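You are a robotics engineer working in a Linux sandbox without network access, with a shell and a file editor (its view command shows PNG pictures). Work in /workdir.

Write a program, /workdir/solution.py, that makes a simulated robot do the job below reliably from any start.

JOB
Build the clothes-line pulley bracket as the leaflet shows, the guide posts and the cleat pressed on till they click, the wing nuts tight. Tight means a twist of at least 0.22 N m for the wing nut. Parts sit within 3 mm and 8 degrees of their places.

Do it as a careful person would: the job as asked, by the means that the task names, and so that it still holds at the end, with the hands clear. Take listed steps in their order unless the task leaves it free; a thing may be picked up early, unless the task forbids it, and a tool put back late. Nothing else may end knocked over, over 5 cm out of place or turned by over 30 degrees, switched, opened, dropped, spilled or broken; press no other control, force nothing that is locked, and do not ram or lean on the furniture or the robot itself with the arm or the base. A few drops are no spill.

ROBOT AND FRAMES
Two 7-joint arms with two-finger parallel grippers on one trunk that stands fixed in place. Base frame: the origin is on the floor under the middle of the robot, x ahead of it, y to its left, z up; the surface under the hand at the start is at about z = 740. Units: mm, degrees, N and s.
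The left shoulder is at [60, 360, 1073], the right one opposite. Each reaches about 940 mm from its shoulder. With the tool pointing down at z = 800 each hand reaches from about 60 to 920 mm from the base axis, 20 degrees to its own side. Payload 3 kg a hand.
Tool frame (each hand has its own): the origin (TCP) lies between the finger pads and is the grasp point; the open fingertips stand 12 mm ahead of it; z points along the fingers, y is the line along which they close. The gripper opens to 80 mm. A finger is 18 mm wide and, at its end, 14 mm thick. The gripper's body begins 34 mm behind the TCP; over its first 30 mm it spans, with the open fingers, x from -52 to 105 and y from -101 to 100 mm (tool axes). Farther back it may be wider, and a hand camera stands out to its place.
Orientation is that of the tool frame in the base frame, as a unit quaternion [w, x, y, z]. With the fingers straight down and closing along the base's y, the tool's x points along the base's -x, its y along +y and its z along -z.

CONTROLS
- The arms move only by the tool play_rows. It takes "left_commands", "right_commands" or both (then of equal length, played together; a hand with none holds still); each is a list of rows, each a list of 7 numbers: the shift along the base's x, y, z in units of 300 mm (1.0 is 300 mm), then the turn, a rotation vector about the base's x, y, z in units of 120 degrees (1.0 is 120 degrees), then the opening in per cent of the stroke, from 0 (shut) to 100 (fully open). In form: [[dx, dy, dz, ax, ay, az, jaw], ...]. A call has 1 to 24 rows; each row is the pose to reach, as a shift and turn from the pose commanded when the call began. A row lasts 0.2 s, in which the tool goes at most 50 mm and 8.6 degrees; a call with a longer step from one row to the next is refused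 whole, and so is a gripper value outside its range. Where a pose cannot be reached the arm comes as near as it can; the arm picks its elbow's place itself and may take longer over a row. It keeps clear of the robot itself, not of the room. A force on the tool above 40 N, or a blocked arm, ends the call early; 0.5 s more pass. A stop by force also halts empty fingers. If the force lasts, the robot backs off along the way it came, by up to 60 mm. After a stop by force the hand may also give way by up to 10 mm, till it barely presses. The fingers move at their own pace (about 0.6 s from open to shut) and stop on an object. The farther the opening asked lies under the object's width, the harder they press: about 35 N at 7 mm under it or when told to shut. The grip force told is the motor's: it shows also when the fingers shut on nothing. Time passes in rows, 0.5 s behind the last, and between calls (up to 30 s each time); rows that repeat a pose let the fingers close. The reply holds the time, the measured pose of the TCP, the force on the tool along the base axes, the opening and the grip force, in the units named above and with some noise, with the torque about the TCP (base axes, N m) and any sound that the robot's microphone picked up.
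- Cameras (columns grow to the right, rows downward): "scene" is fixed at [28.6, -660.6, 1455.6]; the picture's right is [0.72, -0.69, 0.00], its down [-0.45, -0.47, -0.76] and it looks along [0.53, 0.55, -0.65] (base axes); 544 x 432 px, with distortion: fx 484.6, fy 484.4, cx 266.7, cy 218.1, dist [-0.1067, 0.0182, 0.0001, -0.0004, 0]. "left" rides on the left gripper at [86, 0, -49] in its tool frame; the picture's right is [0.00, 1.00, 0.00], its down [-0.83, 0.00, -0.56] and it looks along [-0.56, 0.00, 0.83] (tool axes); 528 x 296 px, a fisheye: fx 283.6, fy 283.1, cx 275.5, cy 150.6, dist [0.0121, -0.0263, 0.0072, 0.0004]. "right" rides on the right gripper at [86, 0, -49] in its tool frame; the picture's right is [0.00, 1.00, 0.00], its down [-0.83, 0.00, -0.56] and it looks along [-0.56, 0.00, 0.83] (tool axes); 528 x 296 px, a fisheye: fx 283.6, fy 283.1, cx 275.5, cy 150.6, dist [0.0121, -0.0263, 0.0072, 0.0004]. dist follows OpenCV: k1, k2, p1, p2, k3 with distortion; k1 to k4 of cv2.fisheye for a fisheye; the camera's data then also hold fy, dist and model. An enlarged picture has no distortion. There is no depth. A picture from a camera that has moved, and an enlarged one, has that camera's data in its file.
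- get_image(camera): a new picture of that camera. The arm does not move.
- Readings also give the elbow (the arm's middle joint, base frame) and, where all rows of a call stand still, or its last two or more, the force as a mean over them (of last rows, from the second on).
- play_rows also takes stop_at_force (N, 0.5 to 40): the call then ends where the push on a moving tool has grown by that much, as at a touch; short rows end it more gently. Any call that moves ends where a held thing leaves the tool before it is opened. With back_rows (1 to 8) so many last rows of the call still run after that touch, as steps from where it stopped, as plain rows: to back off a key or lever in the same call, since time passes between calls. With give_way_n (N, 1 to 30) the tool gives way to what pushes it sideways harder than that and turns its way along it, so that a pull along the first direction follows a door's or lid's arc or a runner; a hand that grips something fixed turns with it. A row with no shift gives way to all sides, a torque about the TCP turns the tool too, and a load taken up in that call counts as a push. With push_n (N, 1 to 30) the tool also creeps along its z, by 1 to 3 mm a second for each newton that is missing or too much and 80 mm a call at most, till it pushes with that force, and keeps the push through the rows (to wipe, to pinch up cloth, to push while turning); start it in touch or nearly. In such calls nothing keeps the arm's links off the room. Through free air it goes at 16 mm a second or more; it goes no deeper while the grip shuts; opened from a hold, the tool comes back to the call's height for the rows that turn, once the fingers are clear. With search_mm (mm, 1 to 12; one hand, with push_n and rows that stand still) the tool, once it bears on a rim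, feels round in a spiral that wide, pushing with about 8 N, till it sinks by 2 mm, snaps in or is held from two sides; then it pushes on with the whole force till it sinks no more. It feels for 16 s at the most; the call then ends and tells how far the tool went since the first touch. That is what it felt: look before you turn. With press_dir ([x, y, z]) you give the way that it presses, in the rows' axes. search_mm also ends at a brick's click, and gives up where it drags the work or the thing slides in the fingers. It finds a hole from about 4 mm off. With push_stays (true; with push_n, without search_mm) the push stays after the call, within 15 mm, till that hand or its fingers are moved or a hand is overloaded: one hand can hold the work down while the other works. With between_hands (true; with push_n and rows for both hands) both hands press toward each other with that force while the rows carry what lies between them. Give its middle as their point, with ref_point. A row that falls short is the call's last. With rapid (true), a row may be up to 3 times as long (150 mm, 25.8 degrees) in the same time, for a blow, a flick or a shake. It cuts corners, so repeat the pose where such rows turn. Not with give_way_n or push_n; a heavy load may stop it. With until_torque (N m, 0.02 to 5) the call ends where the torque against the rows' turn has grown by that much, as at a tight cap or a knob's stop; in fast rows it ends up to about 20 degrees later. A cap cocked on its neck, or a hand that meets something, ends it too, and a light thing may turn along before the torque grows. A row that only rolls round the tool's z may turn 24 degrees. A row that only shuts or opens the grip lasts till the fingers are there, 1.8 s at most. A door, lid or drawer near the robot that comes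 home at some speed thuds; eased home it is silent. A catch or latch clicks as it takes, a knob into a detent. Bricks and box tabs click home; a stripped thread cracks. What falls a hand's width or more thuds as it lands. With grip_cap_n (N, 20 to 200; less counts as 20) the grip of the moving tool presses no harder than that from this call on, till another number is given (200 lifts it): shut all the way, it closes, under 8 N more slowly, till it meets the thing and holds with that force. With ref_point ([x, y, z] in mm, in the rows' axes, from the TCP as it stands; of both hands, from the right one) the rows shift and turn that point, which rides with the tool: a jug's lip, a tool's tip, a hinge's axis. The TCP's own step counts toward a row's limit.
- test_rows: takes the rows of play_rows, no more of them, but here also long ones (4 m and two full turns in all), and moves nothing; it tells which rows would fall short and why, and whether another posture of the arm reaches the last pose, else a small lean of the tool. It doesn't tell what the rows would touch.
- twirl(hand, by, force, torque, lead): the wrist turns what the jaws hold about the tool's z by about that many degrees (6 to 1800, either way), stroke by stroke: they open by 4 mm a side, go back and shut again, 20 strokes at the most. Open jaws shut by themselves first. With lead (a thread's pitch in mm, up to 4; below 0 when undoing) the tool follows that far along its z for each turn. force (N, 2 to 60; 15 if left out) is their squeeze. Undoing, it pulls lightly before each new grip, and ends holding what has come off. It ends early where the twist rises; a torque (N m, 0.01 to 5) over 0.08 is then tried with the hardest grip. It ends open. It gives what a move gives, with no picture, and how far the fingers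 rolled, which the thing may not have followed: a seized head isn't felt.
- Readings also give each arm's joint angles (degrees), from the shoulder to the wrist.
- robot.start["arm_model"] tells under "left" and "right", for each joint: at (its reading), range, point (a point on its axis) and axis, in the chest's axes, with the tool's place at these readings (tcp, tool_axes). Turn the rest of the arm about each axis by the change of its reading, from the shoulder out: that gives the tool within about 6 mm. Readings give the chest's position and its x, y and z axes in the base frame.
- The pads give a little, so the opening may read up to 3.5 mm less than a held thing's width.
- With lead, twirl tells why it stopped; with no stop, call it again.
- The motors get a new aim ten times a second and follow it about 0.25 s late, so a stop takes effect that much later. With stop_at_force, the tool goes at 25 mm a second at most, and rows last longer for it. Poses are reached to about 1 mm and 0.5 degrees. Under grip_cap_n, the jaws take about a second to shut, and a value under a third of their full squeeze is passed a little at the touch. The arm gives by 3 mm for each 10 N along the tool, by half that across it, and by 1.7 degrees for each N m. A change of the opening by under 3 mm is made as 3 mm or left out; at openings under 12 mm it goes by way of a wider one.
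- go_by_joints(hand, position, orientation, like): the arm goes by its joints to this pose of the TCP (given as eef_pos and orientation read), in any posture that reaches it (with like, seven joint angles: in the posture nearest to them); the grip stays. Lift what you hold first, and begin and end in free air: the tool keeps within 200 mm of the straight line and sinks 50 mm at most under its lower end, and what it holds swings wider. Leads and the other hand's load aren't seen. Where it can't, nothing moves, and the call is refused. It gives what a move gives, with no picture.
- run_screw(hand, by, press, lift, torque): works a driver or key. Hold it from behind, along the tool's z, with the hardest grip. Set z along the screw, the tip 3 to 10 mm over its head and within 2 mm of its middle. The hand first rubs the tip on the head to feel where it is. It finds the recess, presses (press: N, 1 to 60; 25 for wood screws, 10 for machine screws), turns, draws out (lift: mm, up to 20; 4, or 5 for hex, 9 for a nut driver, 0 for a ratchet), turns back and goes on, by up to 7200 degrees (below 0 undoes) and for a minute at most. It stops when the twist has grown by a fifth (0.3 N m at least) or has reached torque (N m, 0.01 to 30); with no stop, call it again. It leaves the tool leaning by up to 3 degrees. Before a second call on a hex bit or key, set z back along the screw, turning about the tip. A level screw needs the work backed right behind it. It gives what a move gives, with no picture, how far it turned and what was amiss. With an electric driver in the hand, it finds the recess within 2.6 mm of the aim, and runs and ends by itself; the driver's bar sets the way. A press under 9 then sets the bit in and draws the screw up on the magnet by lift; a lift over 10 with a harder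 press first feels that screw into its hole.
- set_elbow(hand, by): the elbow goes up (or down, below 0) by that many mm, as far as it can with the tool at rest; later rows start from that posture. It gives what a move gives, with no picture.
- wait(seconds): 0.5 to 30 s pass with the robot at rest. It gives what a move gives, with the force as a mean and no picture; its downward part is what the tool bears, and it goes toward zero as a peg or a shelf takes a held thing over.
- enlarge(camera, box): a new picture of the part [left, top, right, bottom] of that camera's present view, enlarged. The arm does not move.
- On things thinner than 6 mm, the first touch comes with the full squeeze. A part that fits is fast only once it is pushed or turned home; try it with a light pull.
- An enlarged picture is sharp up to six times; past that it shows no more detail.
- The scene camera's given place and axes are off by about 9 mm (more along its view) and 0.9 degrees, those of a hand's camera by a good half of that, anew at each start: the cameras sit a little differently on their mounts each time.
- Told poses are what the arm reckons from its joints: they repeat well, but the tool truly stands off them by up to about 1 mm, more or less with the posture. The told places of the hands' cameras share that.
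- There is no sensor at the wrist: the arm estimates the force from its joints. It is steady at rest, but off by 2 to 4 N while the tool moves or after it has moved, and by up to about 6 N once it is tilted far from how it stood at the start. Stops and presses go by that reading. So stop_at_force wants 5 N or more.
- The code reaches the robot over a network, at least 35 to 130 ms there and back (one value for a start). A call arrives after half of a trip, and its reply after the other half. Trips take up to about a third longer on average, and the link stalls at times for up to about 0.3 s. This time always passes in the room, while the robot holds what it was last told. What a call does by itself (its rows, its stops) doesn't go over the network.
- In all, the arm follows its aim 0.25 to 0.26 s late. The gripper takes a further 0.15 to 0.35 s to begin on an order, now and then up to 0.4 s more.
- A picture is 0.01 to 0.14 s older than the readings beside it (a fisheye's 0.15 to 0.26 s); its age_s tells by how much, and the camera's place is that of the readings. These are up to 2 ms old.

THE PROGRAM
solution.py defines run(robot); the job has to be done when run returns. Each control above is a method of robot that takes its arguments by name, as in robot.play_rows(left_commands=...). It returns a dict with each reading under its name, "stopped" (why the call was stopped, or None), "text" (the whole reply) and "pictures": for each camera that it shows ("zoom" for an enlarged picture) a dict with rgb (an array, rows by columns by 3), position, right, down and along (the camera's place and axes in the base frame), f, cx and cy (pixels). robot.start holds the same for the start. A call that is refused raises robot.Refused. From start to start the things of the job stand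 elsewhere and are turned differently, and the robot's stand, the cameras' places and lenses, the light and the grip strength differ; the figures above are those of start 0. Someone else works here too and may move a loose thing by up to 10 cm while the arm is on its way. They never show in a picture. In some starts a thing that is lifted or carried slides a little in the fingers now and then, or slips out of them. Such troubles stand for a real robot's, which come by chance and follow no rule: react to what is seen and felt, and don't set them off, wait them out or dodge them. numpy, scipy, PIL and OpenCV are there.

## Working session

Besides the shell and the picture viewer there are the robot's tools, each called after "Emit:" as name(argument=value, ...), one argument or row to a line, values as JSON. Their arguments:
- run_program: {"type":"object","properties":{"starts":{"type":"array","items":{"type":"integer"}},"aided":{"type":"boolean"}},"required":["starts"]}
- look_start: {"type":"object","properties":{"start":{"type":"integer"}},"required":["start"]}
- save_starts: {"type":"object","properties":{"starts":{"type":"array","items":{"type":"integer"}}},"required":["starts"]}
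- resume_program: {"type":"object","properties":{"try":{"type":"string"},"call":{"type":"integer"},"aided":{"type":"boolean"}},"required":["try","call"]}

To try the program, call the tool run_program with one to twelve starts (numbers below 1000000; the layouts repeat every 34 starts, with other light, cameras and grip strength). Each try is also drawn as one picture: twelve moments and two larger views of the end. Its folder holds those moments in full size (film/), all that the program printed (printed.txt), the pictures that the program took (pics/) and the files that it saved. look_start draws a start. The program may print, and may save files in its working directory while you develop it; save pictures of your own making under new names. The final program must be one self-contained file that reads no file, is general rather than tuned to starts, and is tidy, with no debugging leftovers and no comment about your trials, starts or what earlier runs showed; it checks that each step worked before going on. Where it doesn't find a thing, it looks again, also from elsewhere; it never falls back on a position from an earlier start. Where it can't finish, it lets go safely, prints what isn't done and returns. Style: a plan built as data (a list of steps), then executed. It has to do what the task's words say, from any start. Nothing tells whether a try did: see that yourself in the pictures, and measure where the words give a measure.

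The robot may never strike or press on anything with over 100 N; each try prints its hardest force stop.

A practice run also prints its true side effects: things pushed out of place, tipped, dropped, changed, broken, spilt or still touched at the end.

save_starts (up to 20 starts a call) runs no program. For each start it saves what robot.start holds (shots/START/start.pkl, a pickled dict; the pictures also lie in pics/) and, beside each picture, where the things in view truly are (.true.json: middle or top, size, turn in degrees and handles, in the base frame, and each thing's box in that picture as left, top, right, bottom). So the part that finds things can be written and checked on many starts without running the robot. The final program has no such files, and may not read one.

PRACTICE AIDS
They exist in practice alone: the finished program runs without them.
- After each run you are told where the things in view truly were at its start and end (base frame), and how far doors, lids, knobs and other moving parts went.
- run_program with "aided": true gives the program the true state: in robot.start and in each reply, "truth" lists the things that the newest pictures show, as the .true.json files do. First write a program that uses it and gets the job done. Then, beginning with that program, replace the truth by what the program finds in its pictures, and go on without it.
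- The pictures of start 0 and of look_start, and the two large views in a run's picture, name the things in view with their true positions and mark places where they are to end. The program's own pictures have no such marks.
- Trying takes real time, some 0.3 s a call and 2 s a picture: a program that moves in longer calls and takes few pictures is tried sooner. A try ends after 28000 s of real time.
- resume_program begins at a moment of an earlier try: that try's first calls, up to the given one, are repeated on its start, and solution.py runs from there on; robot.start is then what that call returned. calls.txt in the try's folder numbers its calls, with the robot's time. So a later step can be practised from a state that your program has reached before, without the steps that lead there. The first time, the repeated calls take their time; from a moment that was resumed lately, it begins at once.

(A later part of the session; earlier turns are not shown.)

```bash
cd /workdir; cat src/30_vision* src/35_finding*
```

```text
# ---------------------------------------------------------------- pictures and outline fitting

def camera_pose(picture):
    pose = shift(*picture["position"])
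    axes = np.array([picture["right"], picture["down"], picture["along"]], float).T
    pose[:3, :3] = Rotation.from_matrix(axes).as_matrix()
    return pose


class View:
    """An enlarged picture; `mount` corrects the camera's told place and axes."""

    def __init__(self, picture, mount, fingers):
        self.rgb = np.ascontiguousarray(picture["rgb"])
        self.focal = float(picture["f"])
        self.centre = np.array([picture["cx"], picture["cy"]], float)
        self.size = np.array(self.rgb.shape[1::-1])
        self.told = camera_pose(picture)
        self.remount(mount)
        self.fingers = fingers
        tone = np.log(self.rgb.astype(np.float32) + 25)
        crisp = cv2.GaussianBlur(tone, (0, 0), 1.2) - cv2.GaussianBlur(tone, (0, 0), 4.0)
        self.slopes = [cv2.Sobel(crisp, cv2.CV_32F, *order, scale=1 / 8) for order in ((1, 0), (0, 1))]
        self.grain = max(float(np.median(np.linalg.norm(self.slopes[0], axis=2))), 0.0012)

    @cached_property
    def colours(self):
        """Masks by colour, judged against the wood of the table in this picture."""
        tone = np.log(cv2.GaussianBlur(self.rgb.astype(np.float32), (0, 0), 1) + 10)
        red, yellow, light = tone[..., 0] - tone[..., 1], tone[..., 1] - tone[..., 2], tone[..., 1]
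        warm = (red > 0.04) & (red < 0.45) & (yellow > 0.1) & (yellow < 0.5)
        wood = (np.median(red[warm]), np.median(yellow[warm])) if warm.mean() > 0.05 else (0.17, 0.27)
        red, yellow = red - wood[0], yellow - wood[1]
        masks = {"green": (red < -0.33) & (yellow > -0.15), "red": (red > 0.25) & (red > yellow + 0.25)}
        masks["brass"] = (yellow > 0.2) & (red > -0.2) & ~masks["red"]
        masks["grey"] = (red + yellow < -0.22) & ~masks["green"]
        masks["other"] = masks["green"] | masks["red"] | masks["brass"] | masks["grey"]
        masks["wood"] = ~masks["other"] & (light > np.median(light[warm] if warm.any() else light) - 0.55)
        round_about = cv2.medianBlur(np.clip(light * 40, 0, 255).astype(np.uint8), 75) / 40
        masks["dark"] = masks["grey"] & (light < round_about - 0.25)
        return masks

    def beside(self, others, margin=4):
        """Where neither the fingers nor these things are in the way."""
        free = np.ones(self.rgb.shape[:2], bool)
        for thing, pixels in [*((other, margin) for other in others), (self.fingers, 12)]:
            free &= cv2.dilate(self.silhouette(*thing), np.ones((2 * pixels + 1,) * 2, np.uint8)) == 0
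        return free

    def remount(self, mount):
        self.camera = self.camera_for(mount)

    def camera_for(self, mount):
        return self.told @ nudged(np.eye(4), mount)

    def pixels(self, pose, points, camera=None):
        local = carry(inverse(self.camera if camera is None else camera) @ pose, points)
        return self.centre + self.focal * local[..., :2] / np.maximum(local[..., 2:], 1.0)

    def on_level(self, pixels, z):
        flat = (np.asarray(pixels, float) - self.centre) / self.focal
        rays = np.concatenate([flat, np.ones_like(flat[..., :1])], -1) @ self.camera[:3, :3].T
        eye = place_of(self.camera)
        return eye + rays * (z - eye[2]) / np.minimum(rays[..., 2:], -1e-3)

    def scale_at(self, point):
        """Pixels per mm."""
        return self.focal / carry(inverse(self.camera), point)[2]

    def edges(self, shape, pose, others=()):
        """Points (in the shape's frame), pixels, normals and weights of the edges in this picture."""
        eye = place_of(self.camera)
        points, tangents, weights = shape.edges(carry(inverse(pose), eye))
        pixels = self.pixels(pose, points)
        ahead = self.pixels(pose, points + 0.1 * tangents) - pixels
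        span = np.linalg.norm(ahead, axis=1) + 1e-9
        weights = weights * np.minimum(1, span / np.percentile(span, 80))
        seen = ((pixels > 4) & (pixels < self.size - 5)).all(1)
        for other, other_pose in [*others, self.fingers]:
            back = inverse(other_pose)
            seen &= ~other.hides(carry(back @ pose, points), carry(back, eye))
        return points[seen], pixels[seen], (ahead[:, ::-1] * (1, -1) / span[:, None])[seen], weights[seen]

    def nearest_edges(self, pixels, normals, reach):
        """For each point, how far along its normal the picture has an edge, and how surely (0 to 1)."""
        steps = np.arange(-math.ceil(reach) - 1, math.ceil(reach) + 2)
        where = (pixels[:, None] + steps[None, :, None] * normals[:, None]).astype(np.float32)
        across, down = (cv2.remap(slope, where, None, cv2.INTER_LINEAR) for slope in self.slopes)
        nx, ny = normals[:, None, None, 0], normals[:, None, None, 1]
        strength = np.linalg.norm(across * nx + down * ny, axis=2)
        clean = strength - 1.2 * np.linalg.norm(across * ny - down * nx, axis=2)
        before, here, after = strength[:, :-2], strength[:, 1:-1], strength[:, 2:]
        sure = np.clip(clean[:, 1:-1] / (4 * self.grain) - 0.3, 0, 1) * ((here >= before) & (here > after))
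        merit = sure * np.sqrt(here) * np.exp(-0.5 * (steps[1:-1] / reach) ** 2)
        pick = np.arange(len(pixels)), merit.argmax(1)
        bend = np.minimum(before[pick] + after[pick] - 2 * here[pick], -1e-9)
        fine = np.clip(0.5 * (before[pick] - after[pick]) / bend, -0.5, 0.5)
        return steps[1:-1][pick[1]] + fine, sure[pick]

    def silhouette(self, shape, pose):
        mask = np.zeros(self.rgb.shape[:2], np.uint8)
        for corners in shape.pieces:
            pixels = np.clip(self.pixels(pose, corners), -9000, 9000)
            cv2.fillConvexPoly(mask, cv2.convexHull(np.round(pixels).astype(np.int32)), 1)
        return mask


@dataclass(eq=False)
class Sight:
    """A shape in a picture; pose_of gives its pose from the parameters of a fit."""
    view: View
    shape: Shape
    pose_of: Callable
    others: tuple = ()


def fit_outline(sights, leeway, reaches=(2.5, 1.5, 0.8, 0.5, 0.4), mount_of=None, first=None):
    """The parameters, each kept within about its leeway, for which the shapes' edges lie on the pictures'."""
    leeway = np.array(leeway, float)
    values = np.zeros(len(leeway)) if first is None else first
    for reach in reaches:
        matches, weights = [], []
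        for sight in sights:
            view, pose = sight.view, sight.pose_of(values)
            if mount_of:
                view.remount(mount_of(values))
            points, pixels, normals, shares = view.edges(sight.shape, pose, sight.others)
            if len(points) < 8:
                continue
            scale = view.scale_at(carry(pose, points.mean(0)))
            offsets, sure = view.nearest_edges(pixels, normals, max(2.0, reach * scale))
            matches.append((view, sight.pose_of, points, normals / scale, pixels + offsets[:, None] * normals))
            weights += list(shares * sure)
        if not matches:
            break

        def misses(trial):
            return np.concatenate([
                ((view.pixels(pose_of(trial), points, mount_of and view.camera_for(mount_of(trial))) - goal)
                 * normals).sum(1) for view, pose_of, points, normals, goal in matches])

        base, start = misses(values), values.copy()
        slopes = np.array([(misses(values + step) - base) / 1e-3 for step in 1e-3 * np.eye(len(values))]).T
        for width in (1.0, 0.5, 0.3, 0.3):
            trust = weights / (1 + ((base + slopes @ (values - start)) / (width * reach)) ** 2) / 0.3 ** 2
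            normal = slopes.T @ (slopes * trust[:, None]) + np.diag(leeway ** -2)
            values = np.linalg.solve(normal, slopes.T @ (trust * (slopes @ start - base)))
    return values


def support(shape, view, pose, others=(), within=0.45):
    """The share of the shape's edges that the picture shows within so many mm."""
    points, pixels, normals, weights = view.edges(shape, pose, others)
    if len(points) < 8:
        return 0.0
    reach = max(1.5, within * view.scale_at(carry(pose, points.mean(0))))
    offsets, sure = view.nearest_edges(pixels, normals, reach)
    return float((weights * sure * (np.abs(offsets) <= reach)).sum() / weights.sum())


def refine(shape, views, pose, leeway, others=(), frame=None, **options):
    """The pose fitted to the pictures, with a leeway (0 holds it) for each shift and turn, in the frame if given."""
    frame = shift(*place_of(pose)) if frame is None else frame
    free, local = np.flatnonzero(leeway), inverse(frame) @ pose

    def pose_of(values):
        change = np.zeros(6)
        change[free] = values
        return frame @ shift(*change[:3]) @ turn(*change[3:]) @ local

    sights = [Sight(view, shape, pose_of, others) for view in views]
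    return pose_of(fit_outline(sights, np.array(leeway, float)[free], **options))


def best_matches(shape, view, poses, reach, others=(), count=4):
    """Slides each pose up to `reach` mm over the picture; the best few, moved to where they match."""
    pitch, bins = 3, 12
    scale = view.scale_at(place_of(poses[0]))
    span = max(1, round(reach * scale / pitch))
    across, down = view.slopes
    xx, xy, yy = (across * across).sum(2), (across * down).sum(2), (down * down).sum(2)
    maps = []
    for angle in np.arange(bins) * math.pi / bins:
        along = xx * math.cos(angle) ** 2 + xy * math.sin(2 * angle) + yy * math.sin(angle) ** 2
        clean = np.sqrt(np.maximum(along, 0)) - 1.5 * np.sqrt(np.maximum(xx + yy - along, 0))
        sure = cv2.dilate(np.clip(clean / (5 * view.grain) - 0.4, 0, 1), np.ones((5, 5), np.uint8))
        maps.append(np.pad(cv2.GaussianBlur(sure, (0, 0), 1.5)[::pitch, ::pitch], span + 1))
    windows = np.lib.stride_tricks.sliding_window_view(np.array(maps), (2 * span + 1,) * 2, axis=(1, 2))
    found = []
    for pose in poses:
        points, pixels, normals, weights = view.edges(shape, pose, others)
        if len(points) < 8:
            continue
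        some = slice(None, None, 1 + len(points) // 200)
        columns, rows = np.round(pixels[some] / pitch).astype(int).T + 1
        which = np.round(np.arctan2(normals[some, 1], normals[some, 0]) * bins / math.pi).astype(int) % bins
        scores = np.tensordot(weights[some] / weights[some].sum(), windows[which, rows, columns], 1)
        row, column = np.unravel_index(scores.argmax(), scores.shape)
        middle = carry(pose, points.mean(0))
        there = view.on_level(view.pixels(np.eye(4), middle) + pitch * np.array([column - span, row - span]),
                              middle[2])
        found.append((float(scores.max()), shift(*(there - middle)) @ pose))
    return [pose for _, pose in sorted(found, key=lambda match: -match[0])[:count]]


# ---------------------------------------------------------------- finding things

class Grid:
    """Square cells over the table; rows run along x, columns along y."""
    LOW, HIGH = np.array([100.0, -900.0]), np.array([1300.0, 900.0])

    def __init__(self, cell):
        self.cell = cell
        self.size = tuple(np.round((self.HIGH - self.LOW) / cell).astype(int))
        self.places = self.LOW + cell * np.stack(np.indices(self.size), -1)

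    def index(self, points):
        cells = np.round((np.asarray(points)[..., :2] - self.LOW) / self.cell).astype(int)
        return np.clip(cells[..., 0], 0, self.size[0] - 1), np.clip(cells[..., 1], 0, self.size[1] - 1)

    def disc(self, radius):
        return cv2.getStructuringElement(cv2.MORPH_ELLIPSE, (2 * round(radius / self.cell) + 1,) * 2)

    def tally(self, views, height, others=()):
        """For each cell at that height, how many views show wood there and how many show something else."""
        points = np.dstack([self.places, np.full(self.size, TABLE + height)])
        counts = np.zeros((2, *self.size), np.float32)
        for view in views:
            where = np.clip(view.pixels(np.eye(4), points), -9, 9999).astype(np.float32)
            free = view.beside(others, 8)
            for count, colour in zip(counts, ("wood", "other")):
                count += cv2.remap((view.colours[colour] & free).astype(np.float32), where, None, cv2.INTER_LINEAR)
        return counts


def find_patch(views, height, filled, bare, yaws, avoid=()):
    """The pose at which the `filled` rectangles (x, x, y, y) show no wood and the `bare` ones do, and how well."""
    grid = Grid(4.0)
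    wood, other = grid.tally(views, height)
    picture = np.where(other + wood > 0, (other - wood) / np.maximum(other + wood, 1) / 2, -0.1)
    picture = picture.astype(np.float32)
    for pose, (x0, x1, y0, y1) in avoid:
        local = (grid.places - pose[:2, 3]) @ pose[:2, :2]
        picture[((local > (x0, y0)) & (local < (x1, y1))).all(-1)] = -0.2
    offsets = grid.cell * (np.stack(np.indices((131, 131)), -1) - 65)
    best = -1.0, None
    for yaw in yaws:
        local = offsets @ turn(z=yaw)[:2, :2]
        inner, outer = (np.any([((local >= (x0, y0)) & (local <= (x1, y1))).all(-1) for x0, x1, y0, y1 in boxes], 0)
                        for boxes in (filled, bare))
        pattern = (inner / inner.sum() - outer / outer.sum()).astype(np.float32)
        scores = cv2.filter2D(picture, -1, pattern, borderType=cv2.BORDER_CONSTANT)
        if scores.max() > best[0]:
            place = grid.places[np.unravel_index(scores.argmax(), scores.shape)]
            best = float(scores.max()), shift(*place, TABLE) @ turn(z=yaw)
    return best


def find_strip(views, height, half_length, half_width, avoid):
    x, y = half_length, half_width
    bare = [(-x, x, y + 5, y + 17), (-x, x, -y - 17, -y - 5), (x + 8, x + 40, -y, y), (-x - 40, -x - 8, -y, y)]
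    return find_patch(views, height, [(-x, x, 2 - y, y - 2)], bare, range(0, 180, 2), avoid)


def mean_support(shape, views, pose, within, others=()):
    counts = [len(view.edges(shape, pose, others)[0]) + 1e-6 for view in views]
    return float(np.average([support(shape, view, pose, others, within) for view in views], weights=counts))


def find_leaflet(views):
    bare = [(-22, -6, -200, 200), (-10, 25, 216, 250), (-10, 25, -250, -216)]
    score, pose = find_patch(views, 0, [(4, 40, -204, 204)], bare, range(-24, 25, 2))
    if score < 0.6:
        raise Trouble("the leaflet was not seen")
    return refine(SHAPES["leaflet"], views, pose, (8, 15, 0, 0, 0, 2), reaches=(12, 8, 6, 4, 3))


def find_bracket(views, leaflet, last, shape):
    def best_of(guesses):
        fits = [refine(shape, views, guess, (15, 15, 0, 0, 0, 2), reaches=(10, 7, 5, 3, 2)) for guess in guesses]
        return max(((mean_support(shape, views, fit, 2), fit) for fit in fits), key=lambda match: match[0])

    score, pose = (0, None) if last is None else best_of([raised(last, TABLE - last[2, 3])])
    if score < 0.7:
        _, strip = find_strip(views, DECK, 199, 17.5, [(leaflet, (0, 400, -260, 260))])
        score, pose = best_of([strip @ turn(z=yaw) @ shift(along) for yaw in (0, 180) for along in (-16, 0, 16, 32)])
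    if score < 0.5:
        raise Trouble("the bracket was not seen")
    return pose


def find_bar(views, leaflet, bracket):
    shape = SHAPES["bar"]
    avoid = [(leaflet, (0, 400, -260, 260)), (bracket, (-215, 205, -24, 24))]
    score, pose = find_strip(views, 20, 140, 12.5, avoid)
    if score < 0.6:
        return None
    fits = [refine(shape, views, raised(pose, height), (12, 12, 0, 0, 0, 2), reaches=(8, 6, 4, 3, 2))
            for height in (14, 0)]
    return max(fits, key=lambda fit: mean_support(shape, views, fit, 1.5) + 0.1 * (fit[2, 3] > TABLE + 1))


def overlap(name, view, pose, others):
    """How well the part's silhouette agrees with the patch of its colour there."""
    size = 2 * round(4 * view.scale_at(place_of(pose))) + 1
    outline = view.silhouette(SHAPES[name], pose)
    counted = (cv2.dilate(outline, np.ones((size, size), np.uint8)) > 0) & view.beside(others, 0)
    colour = KINDS[name].colour
    masks = [view.colours[colour]] + ([view.colours["dark"]] if colour == "grey" else [])
    return max((mask & (outline > 0))[counted].sum() / max((mask | (outline > 0))[counted].sum(), 1) for mask in masks)


def merit(name, view, pose, others):
    """From 0 to 1, how surely the picture shows the part at that pose."""
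    return 0.6 * support(SHAPES[name], view, pose, others) + 0.4 * overlap(name, view, pose, others)


def identify(names, view, place, reach, others, step=15):
    """The merit, name and pose of the best explanation for what lies near the place."""
    found = [(0.0, names[0], shift(*place))]
    for name in names:
        shape = SHAPES[name]
        for pose in best_matches(shape, view, resting_poses(name, place, step), reach, others, count=5):
            spin = 0 if KINDS[name].round and abs(pose[2, 2]) > 0.9 else 12
            pose = refine(shape, [view], pose, (3, 3, 0, 0, 0, spin), others)
            found.append((merit(name, view, pose, others), name, pose))
    return max(found, key=lambda match: match[0])


def identify_bar(view, pose, reach, others):
    """The support and pose of the keeper bar near that pose, on its blocks or on the table."""
    shape, flat = SHAPES["bar"], on_table("bar", pose)
    guesses = [raised(flat, height) @ turn(z=yaw) for height in (0, 14) for yaw in (-4, -2, 0, 2, 4)]
    fits = [refine(shape, [view], guess, (3, 3, 0, 0, 0, 2), others)
            for guess in best_matches(shape, view, guesses, reach, others, count=6)]
    return max(((support(shape, view, fit, others, 0.8), fit) for fit in fits), key=lambda match: match[0])


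def blobs(view, others):
    """Colour, place and area of each patch that has the size of a part."""
    free = view.beside(others)
    for colour in ("green", "red", "brass", "grey", "dark"):
        mask = cv2.morphologyEx(view.colours[colour].astype(np.uint8), cv2.MORPH_OPEN, np.ones((3, 3), np.uint8))
        mask = cv2.morphologyEx(mask & free, cv2.MORPH_CLOSE, np.ones((5, 5), np.uint8))
        _, _, stats, centres = cv2.connectedComponentsWithStats(mask)
        for (left, top, wide, high, count), centre in zip(stats[1:], centres[1:]):
            place = view.on_level(centre, TABLE + 10)
            area = count / view.scale_at(place) ** 2
            whole = min(left, top) > 0 and (np.array([left + wide, top + high]) < view.size).all()
            low, high = {"green": (700, 6000), "red": (250, 1800)}.get(colour, (90, 1100))
            if whole and low < area < high:
                yield "grey" if colour == "dark" else colour, place


@dataclass(eq=False)
class Part:
    name: str
    pose: np.ndarray
    merit: float = 1.0

    @property
    def middle(self):
        return middle_of(self.name, self.pose)


def find_parts(views, others, possible):
    """The small parts that the views show at possible places, the surest first."""
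    sightings = [(length((place - place_of(view.camera))[:2]), colour, place, view)
                 for view in views for colour, place in blobs(view, others) if possible(place)]
    parts = []
    for _, colour, place, view in sorted(sightings, key=lambda sighting: sighting[0]):
        if any(part.merit > 0.7 and length((part.middle - place)[:2]) < 18 for part in parts):
            continue
        names = [name for name, kind in KINDS.items() if kind.colour == colour and name != "bar"]
        score, name, pose = identify(names, view, place, 8, others, step=20)
        if score > 0.5:
            parts.append(Part(name, pose, score))
    kept = []
    for part in sorted(parts, key=lambda part: -part.merit):
        if all(length((part.middle - other.middle)[:2]) > 18 for other in kept):
            kept.append(part)
    return kept


def open_end_down(view, pose):
    """A post's pose, ends swapped if need be, and how plainly its seam tells: it lies farther from the open end."""
    eye = carry(inverse(pose), place_of(view.camera))
    angles = math.atan2(eye[1], eye[0]) + np.radians(np.arange(-56, 57, 2))
    heights = np.arange(6, 15.01, 0.05)
    points = np.stack(np.broadcast_arrays(7 * np.cos(angles)[:, None], 7 * np.sin(angles)[:, None], heights), -1)
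    tone = np.log(view.rgb.astype(np.float32).mean(2) + 15)
    strip = cv2.remap(tone, view.pixels(pose, points).astype(np.float32), None, cv2.INTER_LINEAR)
    lines = cv2.GaussianBlur(strip, (0, 0), 2, sigmaY=4) - cv2.GaussianBlur(strip, (0, 0), 8, sigmaY=4)
    strength = np.sqrt((lines ** 2).mean(0))
    right, wrong = (strength[np.abs(heights - height) < 0.8].max() for height in (12.45, 8.55))
    return (pose, right / wrong) if right > wrong else (pose @ shift(z=21) @ turn(x=180), wrong / right)


def camera_mount(sights):
    """How a hand's camera really sits, from sights of that hand's pads at several openings."""
    leeway, marks = np.array([5, 5, 5, 0.4, 0.4, 0.4]), []
    for sight in sights:
        view, shape, pose = sight.view, sight.shape, sight.pose_of(None)
        ray = place_of(pose) - place_of(view.camera)
        guesses = [shift(*(share * ray)) @ pose for share in np.linspace(-0.18, 0.18, 19)]
        fits = [refine(shape, [view], guess, (4, 4, 4, 0.7, 0.7, 0.7), reaches=(2.5, 1.5, 1, 0.6, 0.4))
                for guess in best_matches(shape, view, guesses, 24, count=5)]
        points, pixels, _, _ = view.edges(shape, max(fits, key=lambda fit: support(shape, view, fit)))
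        marks.append((view, pose, points[::20], pixels[::20]))

    def misses(mount):
        return np.concatenate([mount / leeway] + [(view.pixels(pose, points, view.camera_for(mount)) - pixels).ravel()
                                                  for view, pose, points, pixels in marks])

    first = least_squares(misses, np.zeros(6), loss="soft_l1").x
    mount = fit_outline(sights, leeway, (1.5, 1, 0.6, 0.4, 0.3, 0.3), lambda values: values, first)
    if min(support(sight.shape, sight.view, sight.pose_of(None)) for sight in sights) < 0.6:
        raise Trouble("a camera did not see its own fingers well")
    return mount


def seated(name, view, seat, highest, others):
    """The support and the pose of the best match for the part anywhere on the axis of its seat."""
    shape, yaws = SHAPES[name], range(0, 180, 10) if name == "nut" else [0]
    poses = [seat @ shift(z=z) @ turn(z=yaw) for z in np.arange(-1, highest + 0.1, 1.0) for yaw in yaws]
    poses.sort(key=lambda pose: -support(shape, view, pose, others, within=0.8))
    leeway = (0.2, 0.2, 1.5, 0, 0, 0 if KINDS[name].round else 6)
    fits = [refine(shape, [view], pose, leeway, others, reaches=(1.2, 0.8, 0.5, 0.4)) for pose in poses[:3]]
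    return max(((support(shape, view, fit, others), fit) for fit in fits), key=lambda match: match[0])


def in_hand(name, view, tool, held):
    """The support and the pose, in the tool's frame, of a part that may have slid since it was taken."""
    shape, pads, leans = SHAPES[name], tool @ shift(z=3), 0.25 if name == "bar" else 1
    firm = refine(shape, [view], tool @ held, (0.2, 0.2, 0.1, 0, leans, 0.3), frame=pads, reaches=(1.2, 0.8, 0.5, 0.4))
    guesses = [pads @ shift(z=z) @ turn(y=lean * leans) @ shift(z=-3) @ held
               for z in np.arange(-1.5, 11, 1.5) for lean in range(-30, 31, 6)]
    guesses.sort(key=lambda guess: -support(shape, view, guess, within=1.0))
    slid = [refine(shape, [view], guess, (0.1, 0.2, 2, 0, 5, 0.3), frame=pads, reaches=(1.5, 1, 0.6, 0.4))
            for guess in guesses[:4]]
    pose = max([firm] + slid, key=lambda fit: support(shape, view, fit) + 0.06 * (fit is firm))
    return support(shape, view, pose), inverse(tool) @ pose
```

```bash
cd /workdir; cat src/40_arm* src/50_world*
```

```text
# ---------------------------------------------------------------- one arm

def skin(corners, spacing):
    """Points all over the hull of the corners."""
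    points = []
    for triangle in corners[ConvexHull(corners).simplices]:
        count = math.ceil(max(length(side) for side in triangle - np.roll(triangle, 1, axis=0)) / spacing * 2)
        shares = np.array([(a, b, count - a - b) for a in range(count + 1) for b in range(count + 1 - a)])
        points.append(shares @ triangle / count)
    points = np.vstack(points)
    _, firsts = np.unique(np.round(points / spacing), axis=0, return_index=True)
    return np.vstack([corners, points[firsts]])


PAD = np.vstack([box((-8.72, 8.72), (0, 9.46), (-5.49,)),
                 *(box((-4.31 - out, 4.31 + out), (0, 9.46), (7.59 + up,)) for out, up in arc(4.41))])
STEM = np.vstack([box((-9, 9), (8, 17), (-5.5,)), box((-12, 12), (12, 38), (-36,))])
FINGER = [box((-9, 9), (0, 14), (-6, 12)), STEM]
FINGER_SKIN = np.vstack([skin(piece, 4) for piece in FINGER])
HAND_SKIN = np.vstack([
    skin(np.vstack([box((-30, 30), (-101, 101), (-34,)), box((-52, 52), (-101, 101), (-45, -115))]), 9),
    skin(slab([(70, -56), (91, -44), (101, -53), (106, -62), (118, -80), (90, -100), (40, -115)], 46), 9),
    skin(np.vstack([lathe((58, -115), (58, -275), sides=12), lathe((70, -130), (70, -200), x=20, sides=12)]), 25),
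])


def both_fingers(points, opening):
    one = points + (0, opening / 2, 0)
    return [one, one * (1, -1, 1)]


@lru_cache(maxsize=None)
def fingers_shape(opening):
    """The fingers, a little too large, for hiding what lies behind them."""
    grown = [piece + 0.6 * np.sign(piece - piece.mean(0)) for piece in FINGER]
    return Shape([side for piece in grown for side in both_fingers(piece, opening)], spacing=50)


@lru_cache(maxsize=None)
def hand_skin(opening):
    return np.vstack([HAND_SKIN, *both_fingers(FINGER_SKIN, opening)])


@lru_cache(maxsize=None)
def floor_for(tilt):
    """The lowest height of the TCP at which a hand with this tilt stays off the table."""
    return TABLE + 1.2 - carry(tool_pose((0, 0, 0), 0, tilt), hand_skin(0))[:, 2].min()


STIFFNESS = 2.6         # N for each mm that the hand is told to go past what it meets


class Arm:
    def __init__(self, robot, hand, heard):
        start = robot.start
        self.robot, self.hand = robot, hand
        self.side = 1 if hand == "left" else -1
        chest = shift(*start["chest position"])
        chest[:3, :3] = np.array(start["chest axes"]).T
        self.kinematics = Kinematics(start["arm_model"][hand], chest)
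        self.heard = heard
        self._note(start)
        self.aim = self.pose
        self.jaw = 80.0
        self.mount = np.zeros(6)
        self.lens = start["pictures"][hand]
        self.camera = inverse(self.pose) @ camera_pose(self.lens)

    def _note(self, reply):
        def reading(name):
            return np.array(reply[f"{self.hand}_{name}"], float)
        self.pose = shift(*reading("eef_pos"))
        self.pose[:3, :3] = Rotation.from_quat(np.roll(reading("orientation"), -1)).as_matrix()
        self.joints, self.force, self.moment = reading("joint angles"), reading("force"), reading("moment")
        self.width = float(reading("gripper_width"))
        self.heard += [line for line in reply["text"].splitlines() if line.startswith("heard")]
        return reply

    def call(self, name, **arguments):
        try:
            return self._note(getattr(self.robot, name)(**arguments))
        except self.robot.Refused as refusal:
            raise Trouble(f"the robot refused a move: {refusal}") from refusal

    def play(self, poses, **options):
        """Plays one row for each pose; tells why the call was stopped, if it was."""
        rows = [[*((place_of(pose) - place_of(self.aim)) / 300), *(turn_between(self.aim, pose) / 120),
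                 self.jaw / 0.8] for pose in poses]
        reply = self.call("play_rows", **{f"{self.hand}_commands": np.array(rows).tolist()}, **options)
        self.aim = self.pose if reply["stopped"] else poses[-1]
        if "push_n" in options:
            self.aim = raised(self.pose, -max(0.0, self.force[2]) / STIFFNESS)
        return reply["stopped"]

    def glide(self, *poses, step=45.0, rest=0, **options):
        """Goes through the poses in straight lines."""
        path = [self.aim]
        for pose in poses:
            start = path[-1]
            change = np.r_[place_of(pose) - place_of(start), turn_between(start, pose)]
            count = max(1, math.ceil(max(length(change[:3]) / step, length(change[3:]) / 8.2)))
            path += [nudged(start, change * (k + 1) / count) for k in range(count)]
        path += [path[-1]] * rest
        for first in range(1, len(path), 24):
            stopped = self.play(path[first:first + 24], **options)
            if stopped:
                return stopped
        return None

    def set_jaw(self, opening, **options):
        self.jaw = float(np.clip(opening, 0, 80))
        return self.play([self.aim], **options)

    def swing(self, pose, joints):
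        """Goes to the pose by the joints, into the given posture."""
        orientation = np.roll(Rotation.from_matrix(pose[:3, :3]).as_quat(), 1)
        reply = self.call("go_by_joints", hand=self.hand, position=place_of(pose).tolist(),
                          orientation=orientation.tolist(), like=joints.tolist())
        self.aim = self.pose if reply["stopped"] else pose
        return reply["stopped"]

    def lens_pixel(self, x, y):
        """Where a direction (x, y, 1) in the camera's frame lies in its fisheye picture."""
        lens, radius = self.lens, math.hypot(x, y) + 1e-9
        angle = math.atan(radius)
        bent = angle * (1 + sum(k * angle ** (2 * n + 2) for n, k in enumerate(lens["dist"])))
        return lens["cx"] + lens["f"] * bent * x / radius, lens["cy"] + lens["fy"] * bent * y / radius

    def look(self, point, radius):
        """An enlarged picture that reaches about `radius` mm round the point."""
        local = carry(inverse(self.pose @ self.camera @ nudged(np.eye(4), self.mount)), point)
        x, y, half = np.array([local[0], local[1], radius]) / max(local[2], 20.0)
        rows, columns = self.lens["rgb"].shape[:2]
        (left, one), (right, other) = self.lens_pixel(x - half, y), self.lens_pixel(x + half, y)
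        row = np.clip((one + other) / 2, 5, rows - 5)
        frame = np.clip(left, 0, columns - 20), row - 5, np.clip(right, 20, columns), row + 5
        reply = self.robot.enlarge(camera=self.hand, box=[int(round(value)) for value in frame])
        return View(reply["pictures"]["zoom"], self.mount, (fingers_shape(round(self.width)), self.pose))

    def calibrate(self):
        """Learns how the camera sits, by looking at the pads."""
        sights = []
        for opening in (12, 44, 80):
            self.set_jaw(opening)
            view = self.look(carry(self.pose, (0, 0, 3)), opening / 2 + 27)
            view.fingers = Shape(both_fingers(STEM, self.width), spacing=50), self.pose
            pads = Shape(both_fingers(PAD, self.width), spacing=0.5)
            sights.append(Sight(view, pads, lambda _, pose=self.pose: pose))
        self.mount = camera_mount(sights)


# ---------------------------------------------------------------- what stands where

class World:
    """The things on the table, and from them a map of heights that the hand has to stay above."""

    def __init__(self):
        self.grid = Grid(2.0)
        self.leaflet = self.bracket = self.rest = None
        self.loose = []
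        self.fitted = {}
        self.table = np.ones(self.grid.size, bool)
        self.clutter = np.zeros(self.grid.size, bool)
        self.bare = np.zeros(self.grid.size, bool)

    def things(self, without=None):
        """Shapes and poses of all that is known."""
        named = [("leaflet", self.leaflet), ("bracket", self.bracket), ("rest", self.rest),
                 *((step.name, self.bracket @ pose) for step, pose in self.fitted.items()),
                 *((part.name, part.pose) for part in self.loose if part is not without)]
        return [(SHAPES[name], pose) for name, pose in named if pose is not None]

    def around(self, place, radius, without=None):
        """The known things that come within the radius of the place, and so may hide it."""
        def near(shape, pose):
            local = carry(inverse(pose), place)
            return length(local - np.clip(local, shape.corners.min(0), shape.corners.max(0))) < radius
        return [thing for thing in self.things(without) if near(*thing)]

    def read_table(self, views):
        """Finds the table's outline and what unknown things stand on it."""
        grid = self.grid
        wood, other = grid.tally(views, 0, self.things())
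        plain = cv2.morphologyEx((wood > 0.5).astype(np.uint8), cv2.MORPH_OPEN, grid.disc(20))
        _, labels, stats, _ = cv2.connectedComponentsWithStats(plain)
        large = 1 + np.flatnonzero(stats[1:, cv2.CC_STAT_AREA] * grid.cell ** 2 > 150 ** 2)
        if not len(large):
            raise Trouble("the table was not seen")
        outline = cv2.convexHull(cv2.findNonZero(np.isin(labels, large).astype(np.uint8)))
        table = cv2.fillConvexPoly(np.zeros(grid.size, np.uint8), outline, 1)
        strange = ((other > 0.5) & (wood < 0.5)).astype(np.uint8)
        self.table = table > 0
        self.clutter = cv2.morphologyEx(strange & cv2.erode(table, grid.disc(10)), cv2.MORPH_OPEN, grid.disc(4)) > 0
        self.bare = cv2.erode(table, grid.disc(50)) > 0

    def could_hold_part(self, place):
        """True on the table, but not behind the leaflet's face or amid unknown things."""
        local = carry(inverse(self.leaflet), place)
        rim = self.grid.index(place + ring(38, 0))
        return (self.table[self.grid.index(place)] and not (local[0] > 0 and abs(local[1]) < 213)
                and self.clutter[rim].mean() < 0.6)

    def heights(self, without=None):
        grid = self.grid
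        heights = np.where(self.clutter, 46, 0).astype(np.float32)
        for part in self.loose:
            heights[np.linalg.norm(grid.places - part.middle[:2], axis=2) < 55] = 0
        for shape, pose in self.things(without):
            if shape is SHAPES["leaflet"]:
                continue
            for piece in shape.pieces:
                corners = carry(pose, piece)
                outline = cv2.convexHull(np.stack(grid.index(corners)[::-1], -1).astype(np.int32))
                covered = cv2.fillConvexPoly(np.zeros(grid.size, np.uint8), outline, 1) > 0
                heights[covered] = np.maximum(heights[covered], corners[:, 2].max() - TABLE)
        if self.leaflet is not None:
            depth, across = np.moveaxis((grid.places - self.leaflet[:2, 3]) @ self.leaflet[:2, :2], -1, 0)
            stand = np.abs(across) < 211
            deep = cv2.morphologyEx(self.clutter.astype(np.uint8), cv2.MORPH_OPEN, np.ones((50, 7), np.uint8))
            further = across[(deep > 0) & (depth > 40) & (np.abs(across) > 280)]
            for side in (-1, 1):
                stand |= side * across > np.min(side * further, where=side * further > 0, initial=np.inf) - 10
            behind = stand & (depth > -2) & (depth < 200)
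            heights[behind] = np.minimum(8 + 1.9 * depth[behind], 310)
        return Heights(grid, cv2.dilate(heights, grid.disc(4)) + TABLE)


@dataclass
class Heights:
    grid: Grid
    tops: np.ndarray

    def gap(self, points):
        """How far the lowest of the points stays above the things; the bare table asks for less room."""
        tops = self.tops[self.grid.index(points)]
        return float((points[:, 2] - tops - np.where(tops > TABLE, 3, 0)).min())

    def hand_gap(self, pose, opening):
        return self.gap(carry(pose, hand_skin(round(opening))))

    def arm_gap(self, arm, joints, opening):
        pose, points, _ = arm.kinematics.forward(joints)
        forearm = [points[5] + share * (points[3] - points[5]) + ring(70, -50, sides=8) for share in (0, 0.3, 0.6)]
        return min(self.hand_gap(pose, opening), self.gap(np.vstack(forearm)))

    @cached_property
    def room(self):
        """For each cell, the distance to the nearest thing."""
        return self.grid.cell * cv2.distanceTransform((self.tops <= TABLE).astype(np.uint8), cv2.DIST_L2, 3)


# ---------------------------------------------------------------- choosing grips and places

CRUISE = TABLE + 150


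@dataclass
class Reach:
    """A pose of a hand, with the postures at it and straight above it at cruising height."""
    arm: Arm
    pose: np.ndarray
    joints: np.ndarray
    above: np.ndarray

    @property
    def strain(self):
        return max(self.arm.kinematics.strain(joints) for joints in (self.joints, self.above))


def cruising(pose):
    return raised(pose, max(0.0, CRUISE - pose[2, 3]))


def reach_for(arm, pose, opening, heights):
    """None unless the hand can come down to the pose without touching anything."""
    if heights.hand_gap(pose, opening) < 0:
        return None
    joints = arm.kinematics.posture(pose)
    above = None if joints is None else arm.kinematics.solve(cruising(pose), joints, relax=False)
    if above is None or min(joints[3], above[3]) < 38 or heights.arm_gap(arm, joints, opening) < -0.5:
        return None
    return Reach(arm, pose, joints, above)


def easiest(options, enough=4):
    """Of (cost, Reach or None, ...) tuples in rising cost, the best among the first few that can be reached."""
    found = []
    for option in options:
        if option[1] is not None:
            found.append(option)
            if len(found) >= enough:
                break
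    return min(found, key=lambda option: option[0] + option[1].strain, default=None)


@dataclass
class Grip:
    name: str
    pose: np.ndarray
    heading: float
    tilt: float
    widths: tuple           # the least and the most between the pads when they hold
    opening: float          # on the way down
    held: np.ndarray        # the part's pose in the tool's frame
    taken: np.ndarray       # the same when the fingers shut


def grips_on(name, pose, tilts):
    """Every grip with level jaws on the part."""
    kind, lean = KINDS[name], lean_of(pose)
    waist = kind.waists[0] if lean < 45 else kind.waists[1] if lean < 150 else 7
    if not kind.round:
        closings = [(bearing(pose[:3, axis]), width, waist) for axis, width in enumerate(kind.widths[:2]) if width]
    elif 45 < lean < 135:
        closings = [(bearing(pose[:3, 2]) + 90, kind.widths[0], waist)]
    else:
        closings = [(angle, kind.widths[0], waist) for angle in range(0, 180, 15)]
    if 75 < lean < 105:
        closings.append((bearing(pose[:3, 2]), kind.widths[2], kind.widths[2] / 2))
    return [grip_at(name, pose, (0, 0, along), closing + side, tilt, (width - 4.5, width + 2.5), 15)
            for tilt in tilts for closing, width, along in closings for side in (-90, 90)]


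def rough_grips_on(name, pose, tilts):
    """Tight grips from every side, good enough for carrying the part out of a corner."""
    middle = carry(inverse(pose), middle_of(name, pose))
    grips = [grip_at(name, pose, middle, heading, tilt, (1.5, 60), 8) for tilt in tilts for heading in range(0, 360, 15)]
    return [grip for grip in grips if grip.opening < 75]


def grip_at(name, pose, point, heading, tilt, widths, slack):
    tool = tool_pose(carry(pose, point), heading, tilt) @ shift(z=-3)
    tool = raised(tool, max(0.0, floor_for(tilt) - tool[2, 3]))
    held = inverse(tool) @ pose
    corners = carry(held, SHAPES[name].corners)
    return Grip(name, tool, wrapped(heading), tilt, widths, 2 * np.abs(corners[:, 1]).max() + slack, held, held)


def turns_left(name, pose):
    """The quarter turns that the part is from standing upright."""
    lean = lean_of(pose)
    if name == "pulley":
        lean = min(lean, 180 - lean)
    return 0 if lean <= KINDS[name].steady + 1 else 1 if lean < 125 else 2


def awkward(arm, pose):
    """A quick guess at how hard the pose is for the arm."""
    wrist = place_of(pose) - 207 * pose[:3, 2] - arm.kinematics.shoulder
    roll = abs(wrapped(bearing(pose[:3, 0]) - bearing(wrist) - 180))
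    return 0.2 * max(0.0, length(wrist) - 650) + 0.08 * roll


def easiest_grip(arms, grips, heights, enough=4):
    """The (cost, Reach, Grip) that suits one of the arms best."""
    pairs = sorted(((awkward(arm, grip.pose) + 0.3 * abs(grip.tilt), arm, grip) for arm in arms for grip in grips),
                   key=lambda pair: pair[0])
    return easiest(((cost, reach_for(arm, grip.pose, grip.opening, heights), grip) for cost, arm, grip in pairs), enough)


def setting_down(grip, tilt):
    """The tool's pose over the origin, heading 0, for letting go at that tilt; and how far the part then falls."""
    name, tool = grip.name, tool_pose((0, 0, 0), 0, tilt)
    part = tool @ grip.held
    tool = shift(*(place_of(on_table(name, part)) - place_of(part) - middle_of(name, part) * (1, 1, 0))) @ tool
    fall = max(0.0, floor_for(tilt) - tool[2, 3])
    return raised(tool, fall), fall


def tilt_for_turning(grip):
    """The tilt that brings the part a quarter turn nearer to upright, or None."""
    name = grip.name
    goal = turns_left(name, grip.pose @ grip.held) - 1
    options = []
    for tilt in range(-27, 61):
        tool, fall = setting_down(grip, tilt)
        lean = lean_of(tool @ grip.held)
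        off = abs(lean - 90) if goal else min(lean, 180 - lean) if name == "pulley" else lean
        if off <= (25 if goal else KINDS[name].steady) and fall <= (9 if goal else 0.5):
            options.append((off + 2 * fall + 0.6 * max(0, tilt - 56), tilt))
    return min(options)[1] if options and goal >= 0 else None


def settled(name, pose):
    """The resting pose that the part falls into from this one."""
    poses = resting_poses(name, middle_of(name, pose), 5)
    axes = [2] if KINDS[name].round else [0, 2]
    return max(poses, key=lambda rest: rest[:3, 2] @ pose[:3, 2] + abs(rest[:3, axes[0]] @ pose[:3, axes[0]]))
```

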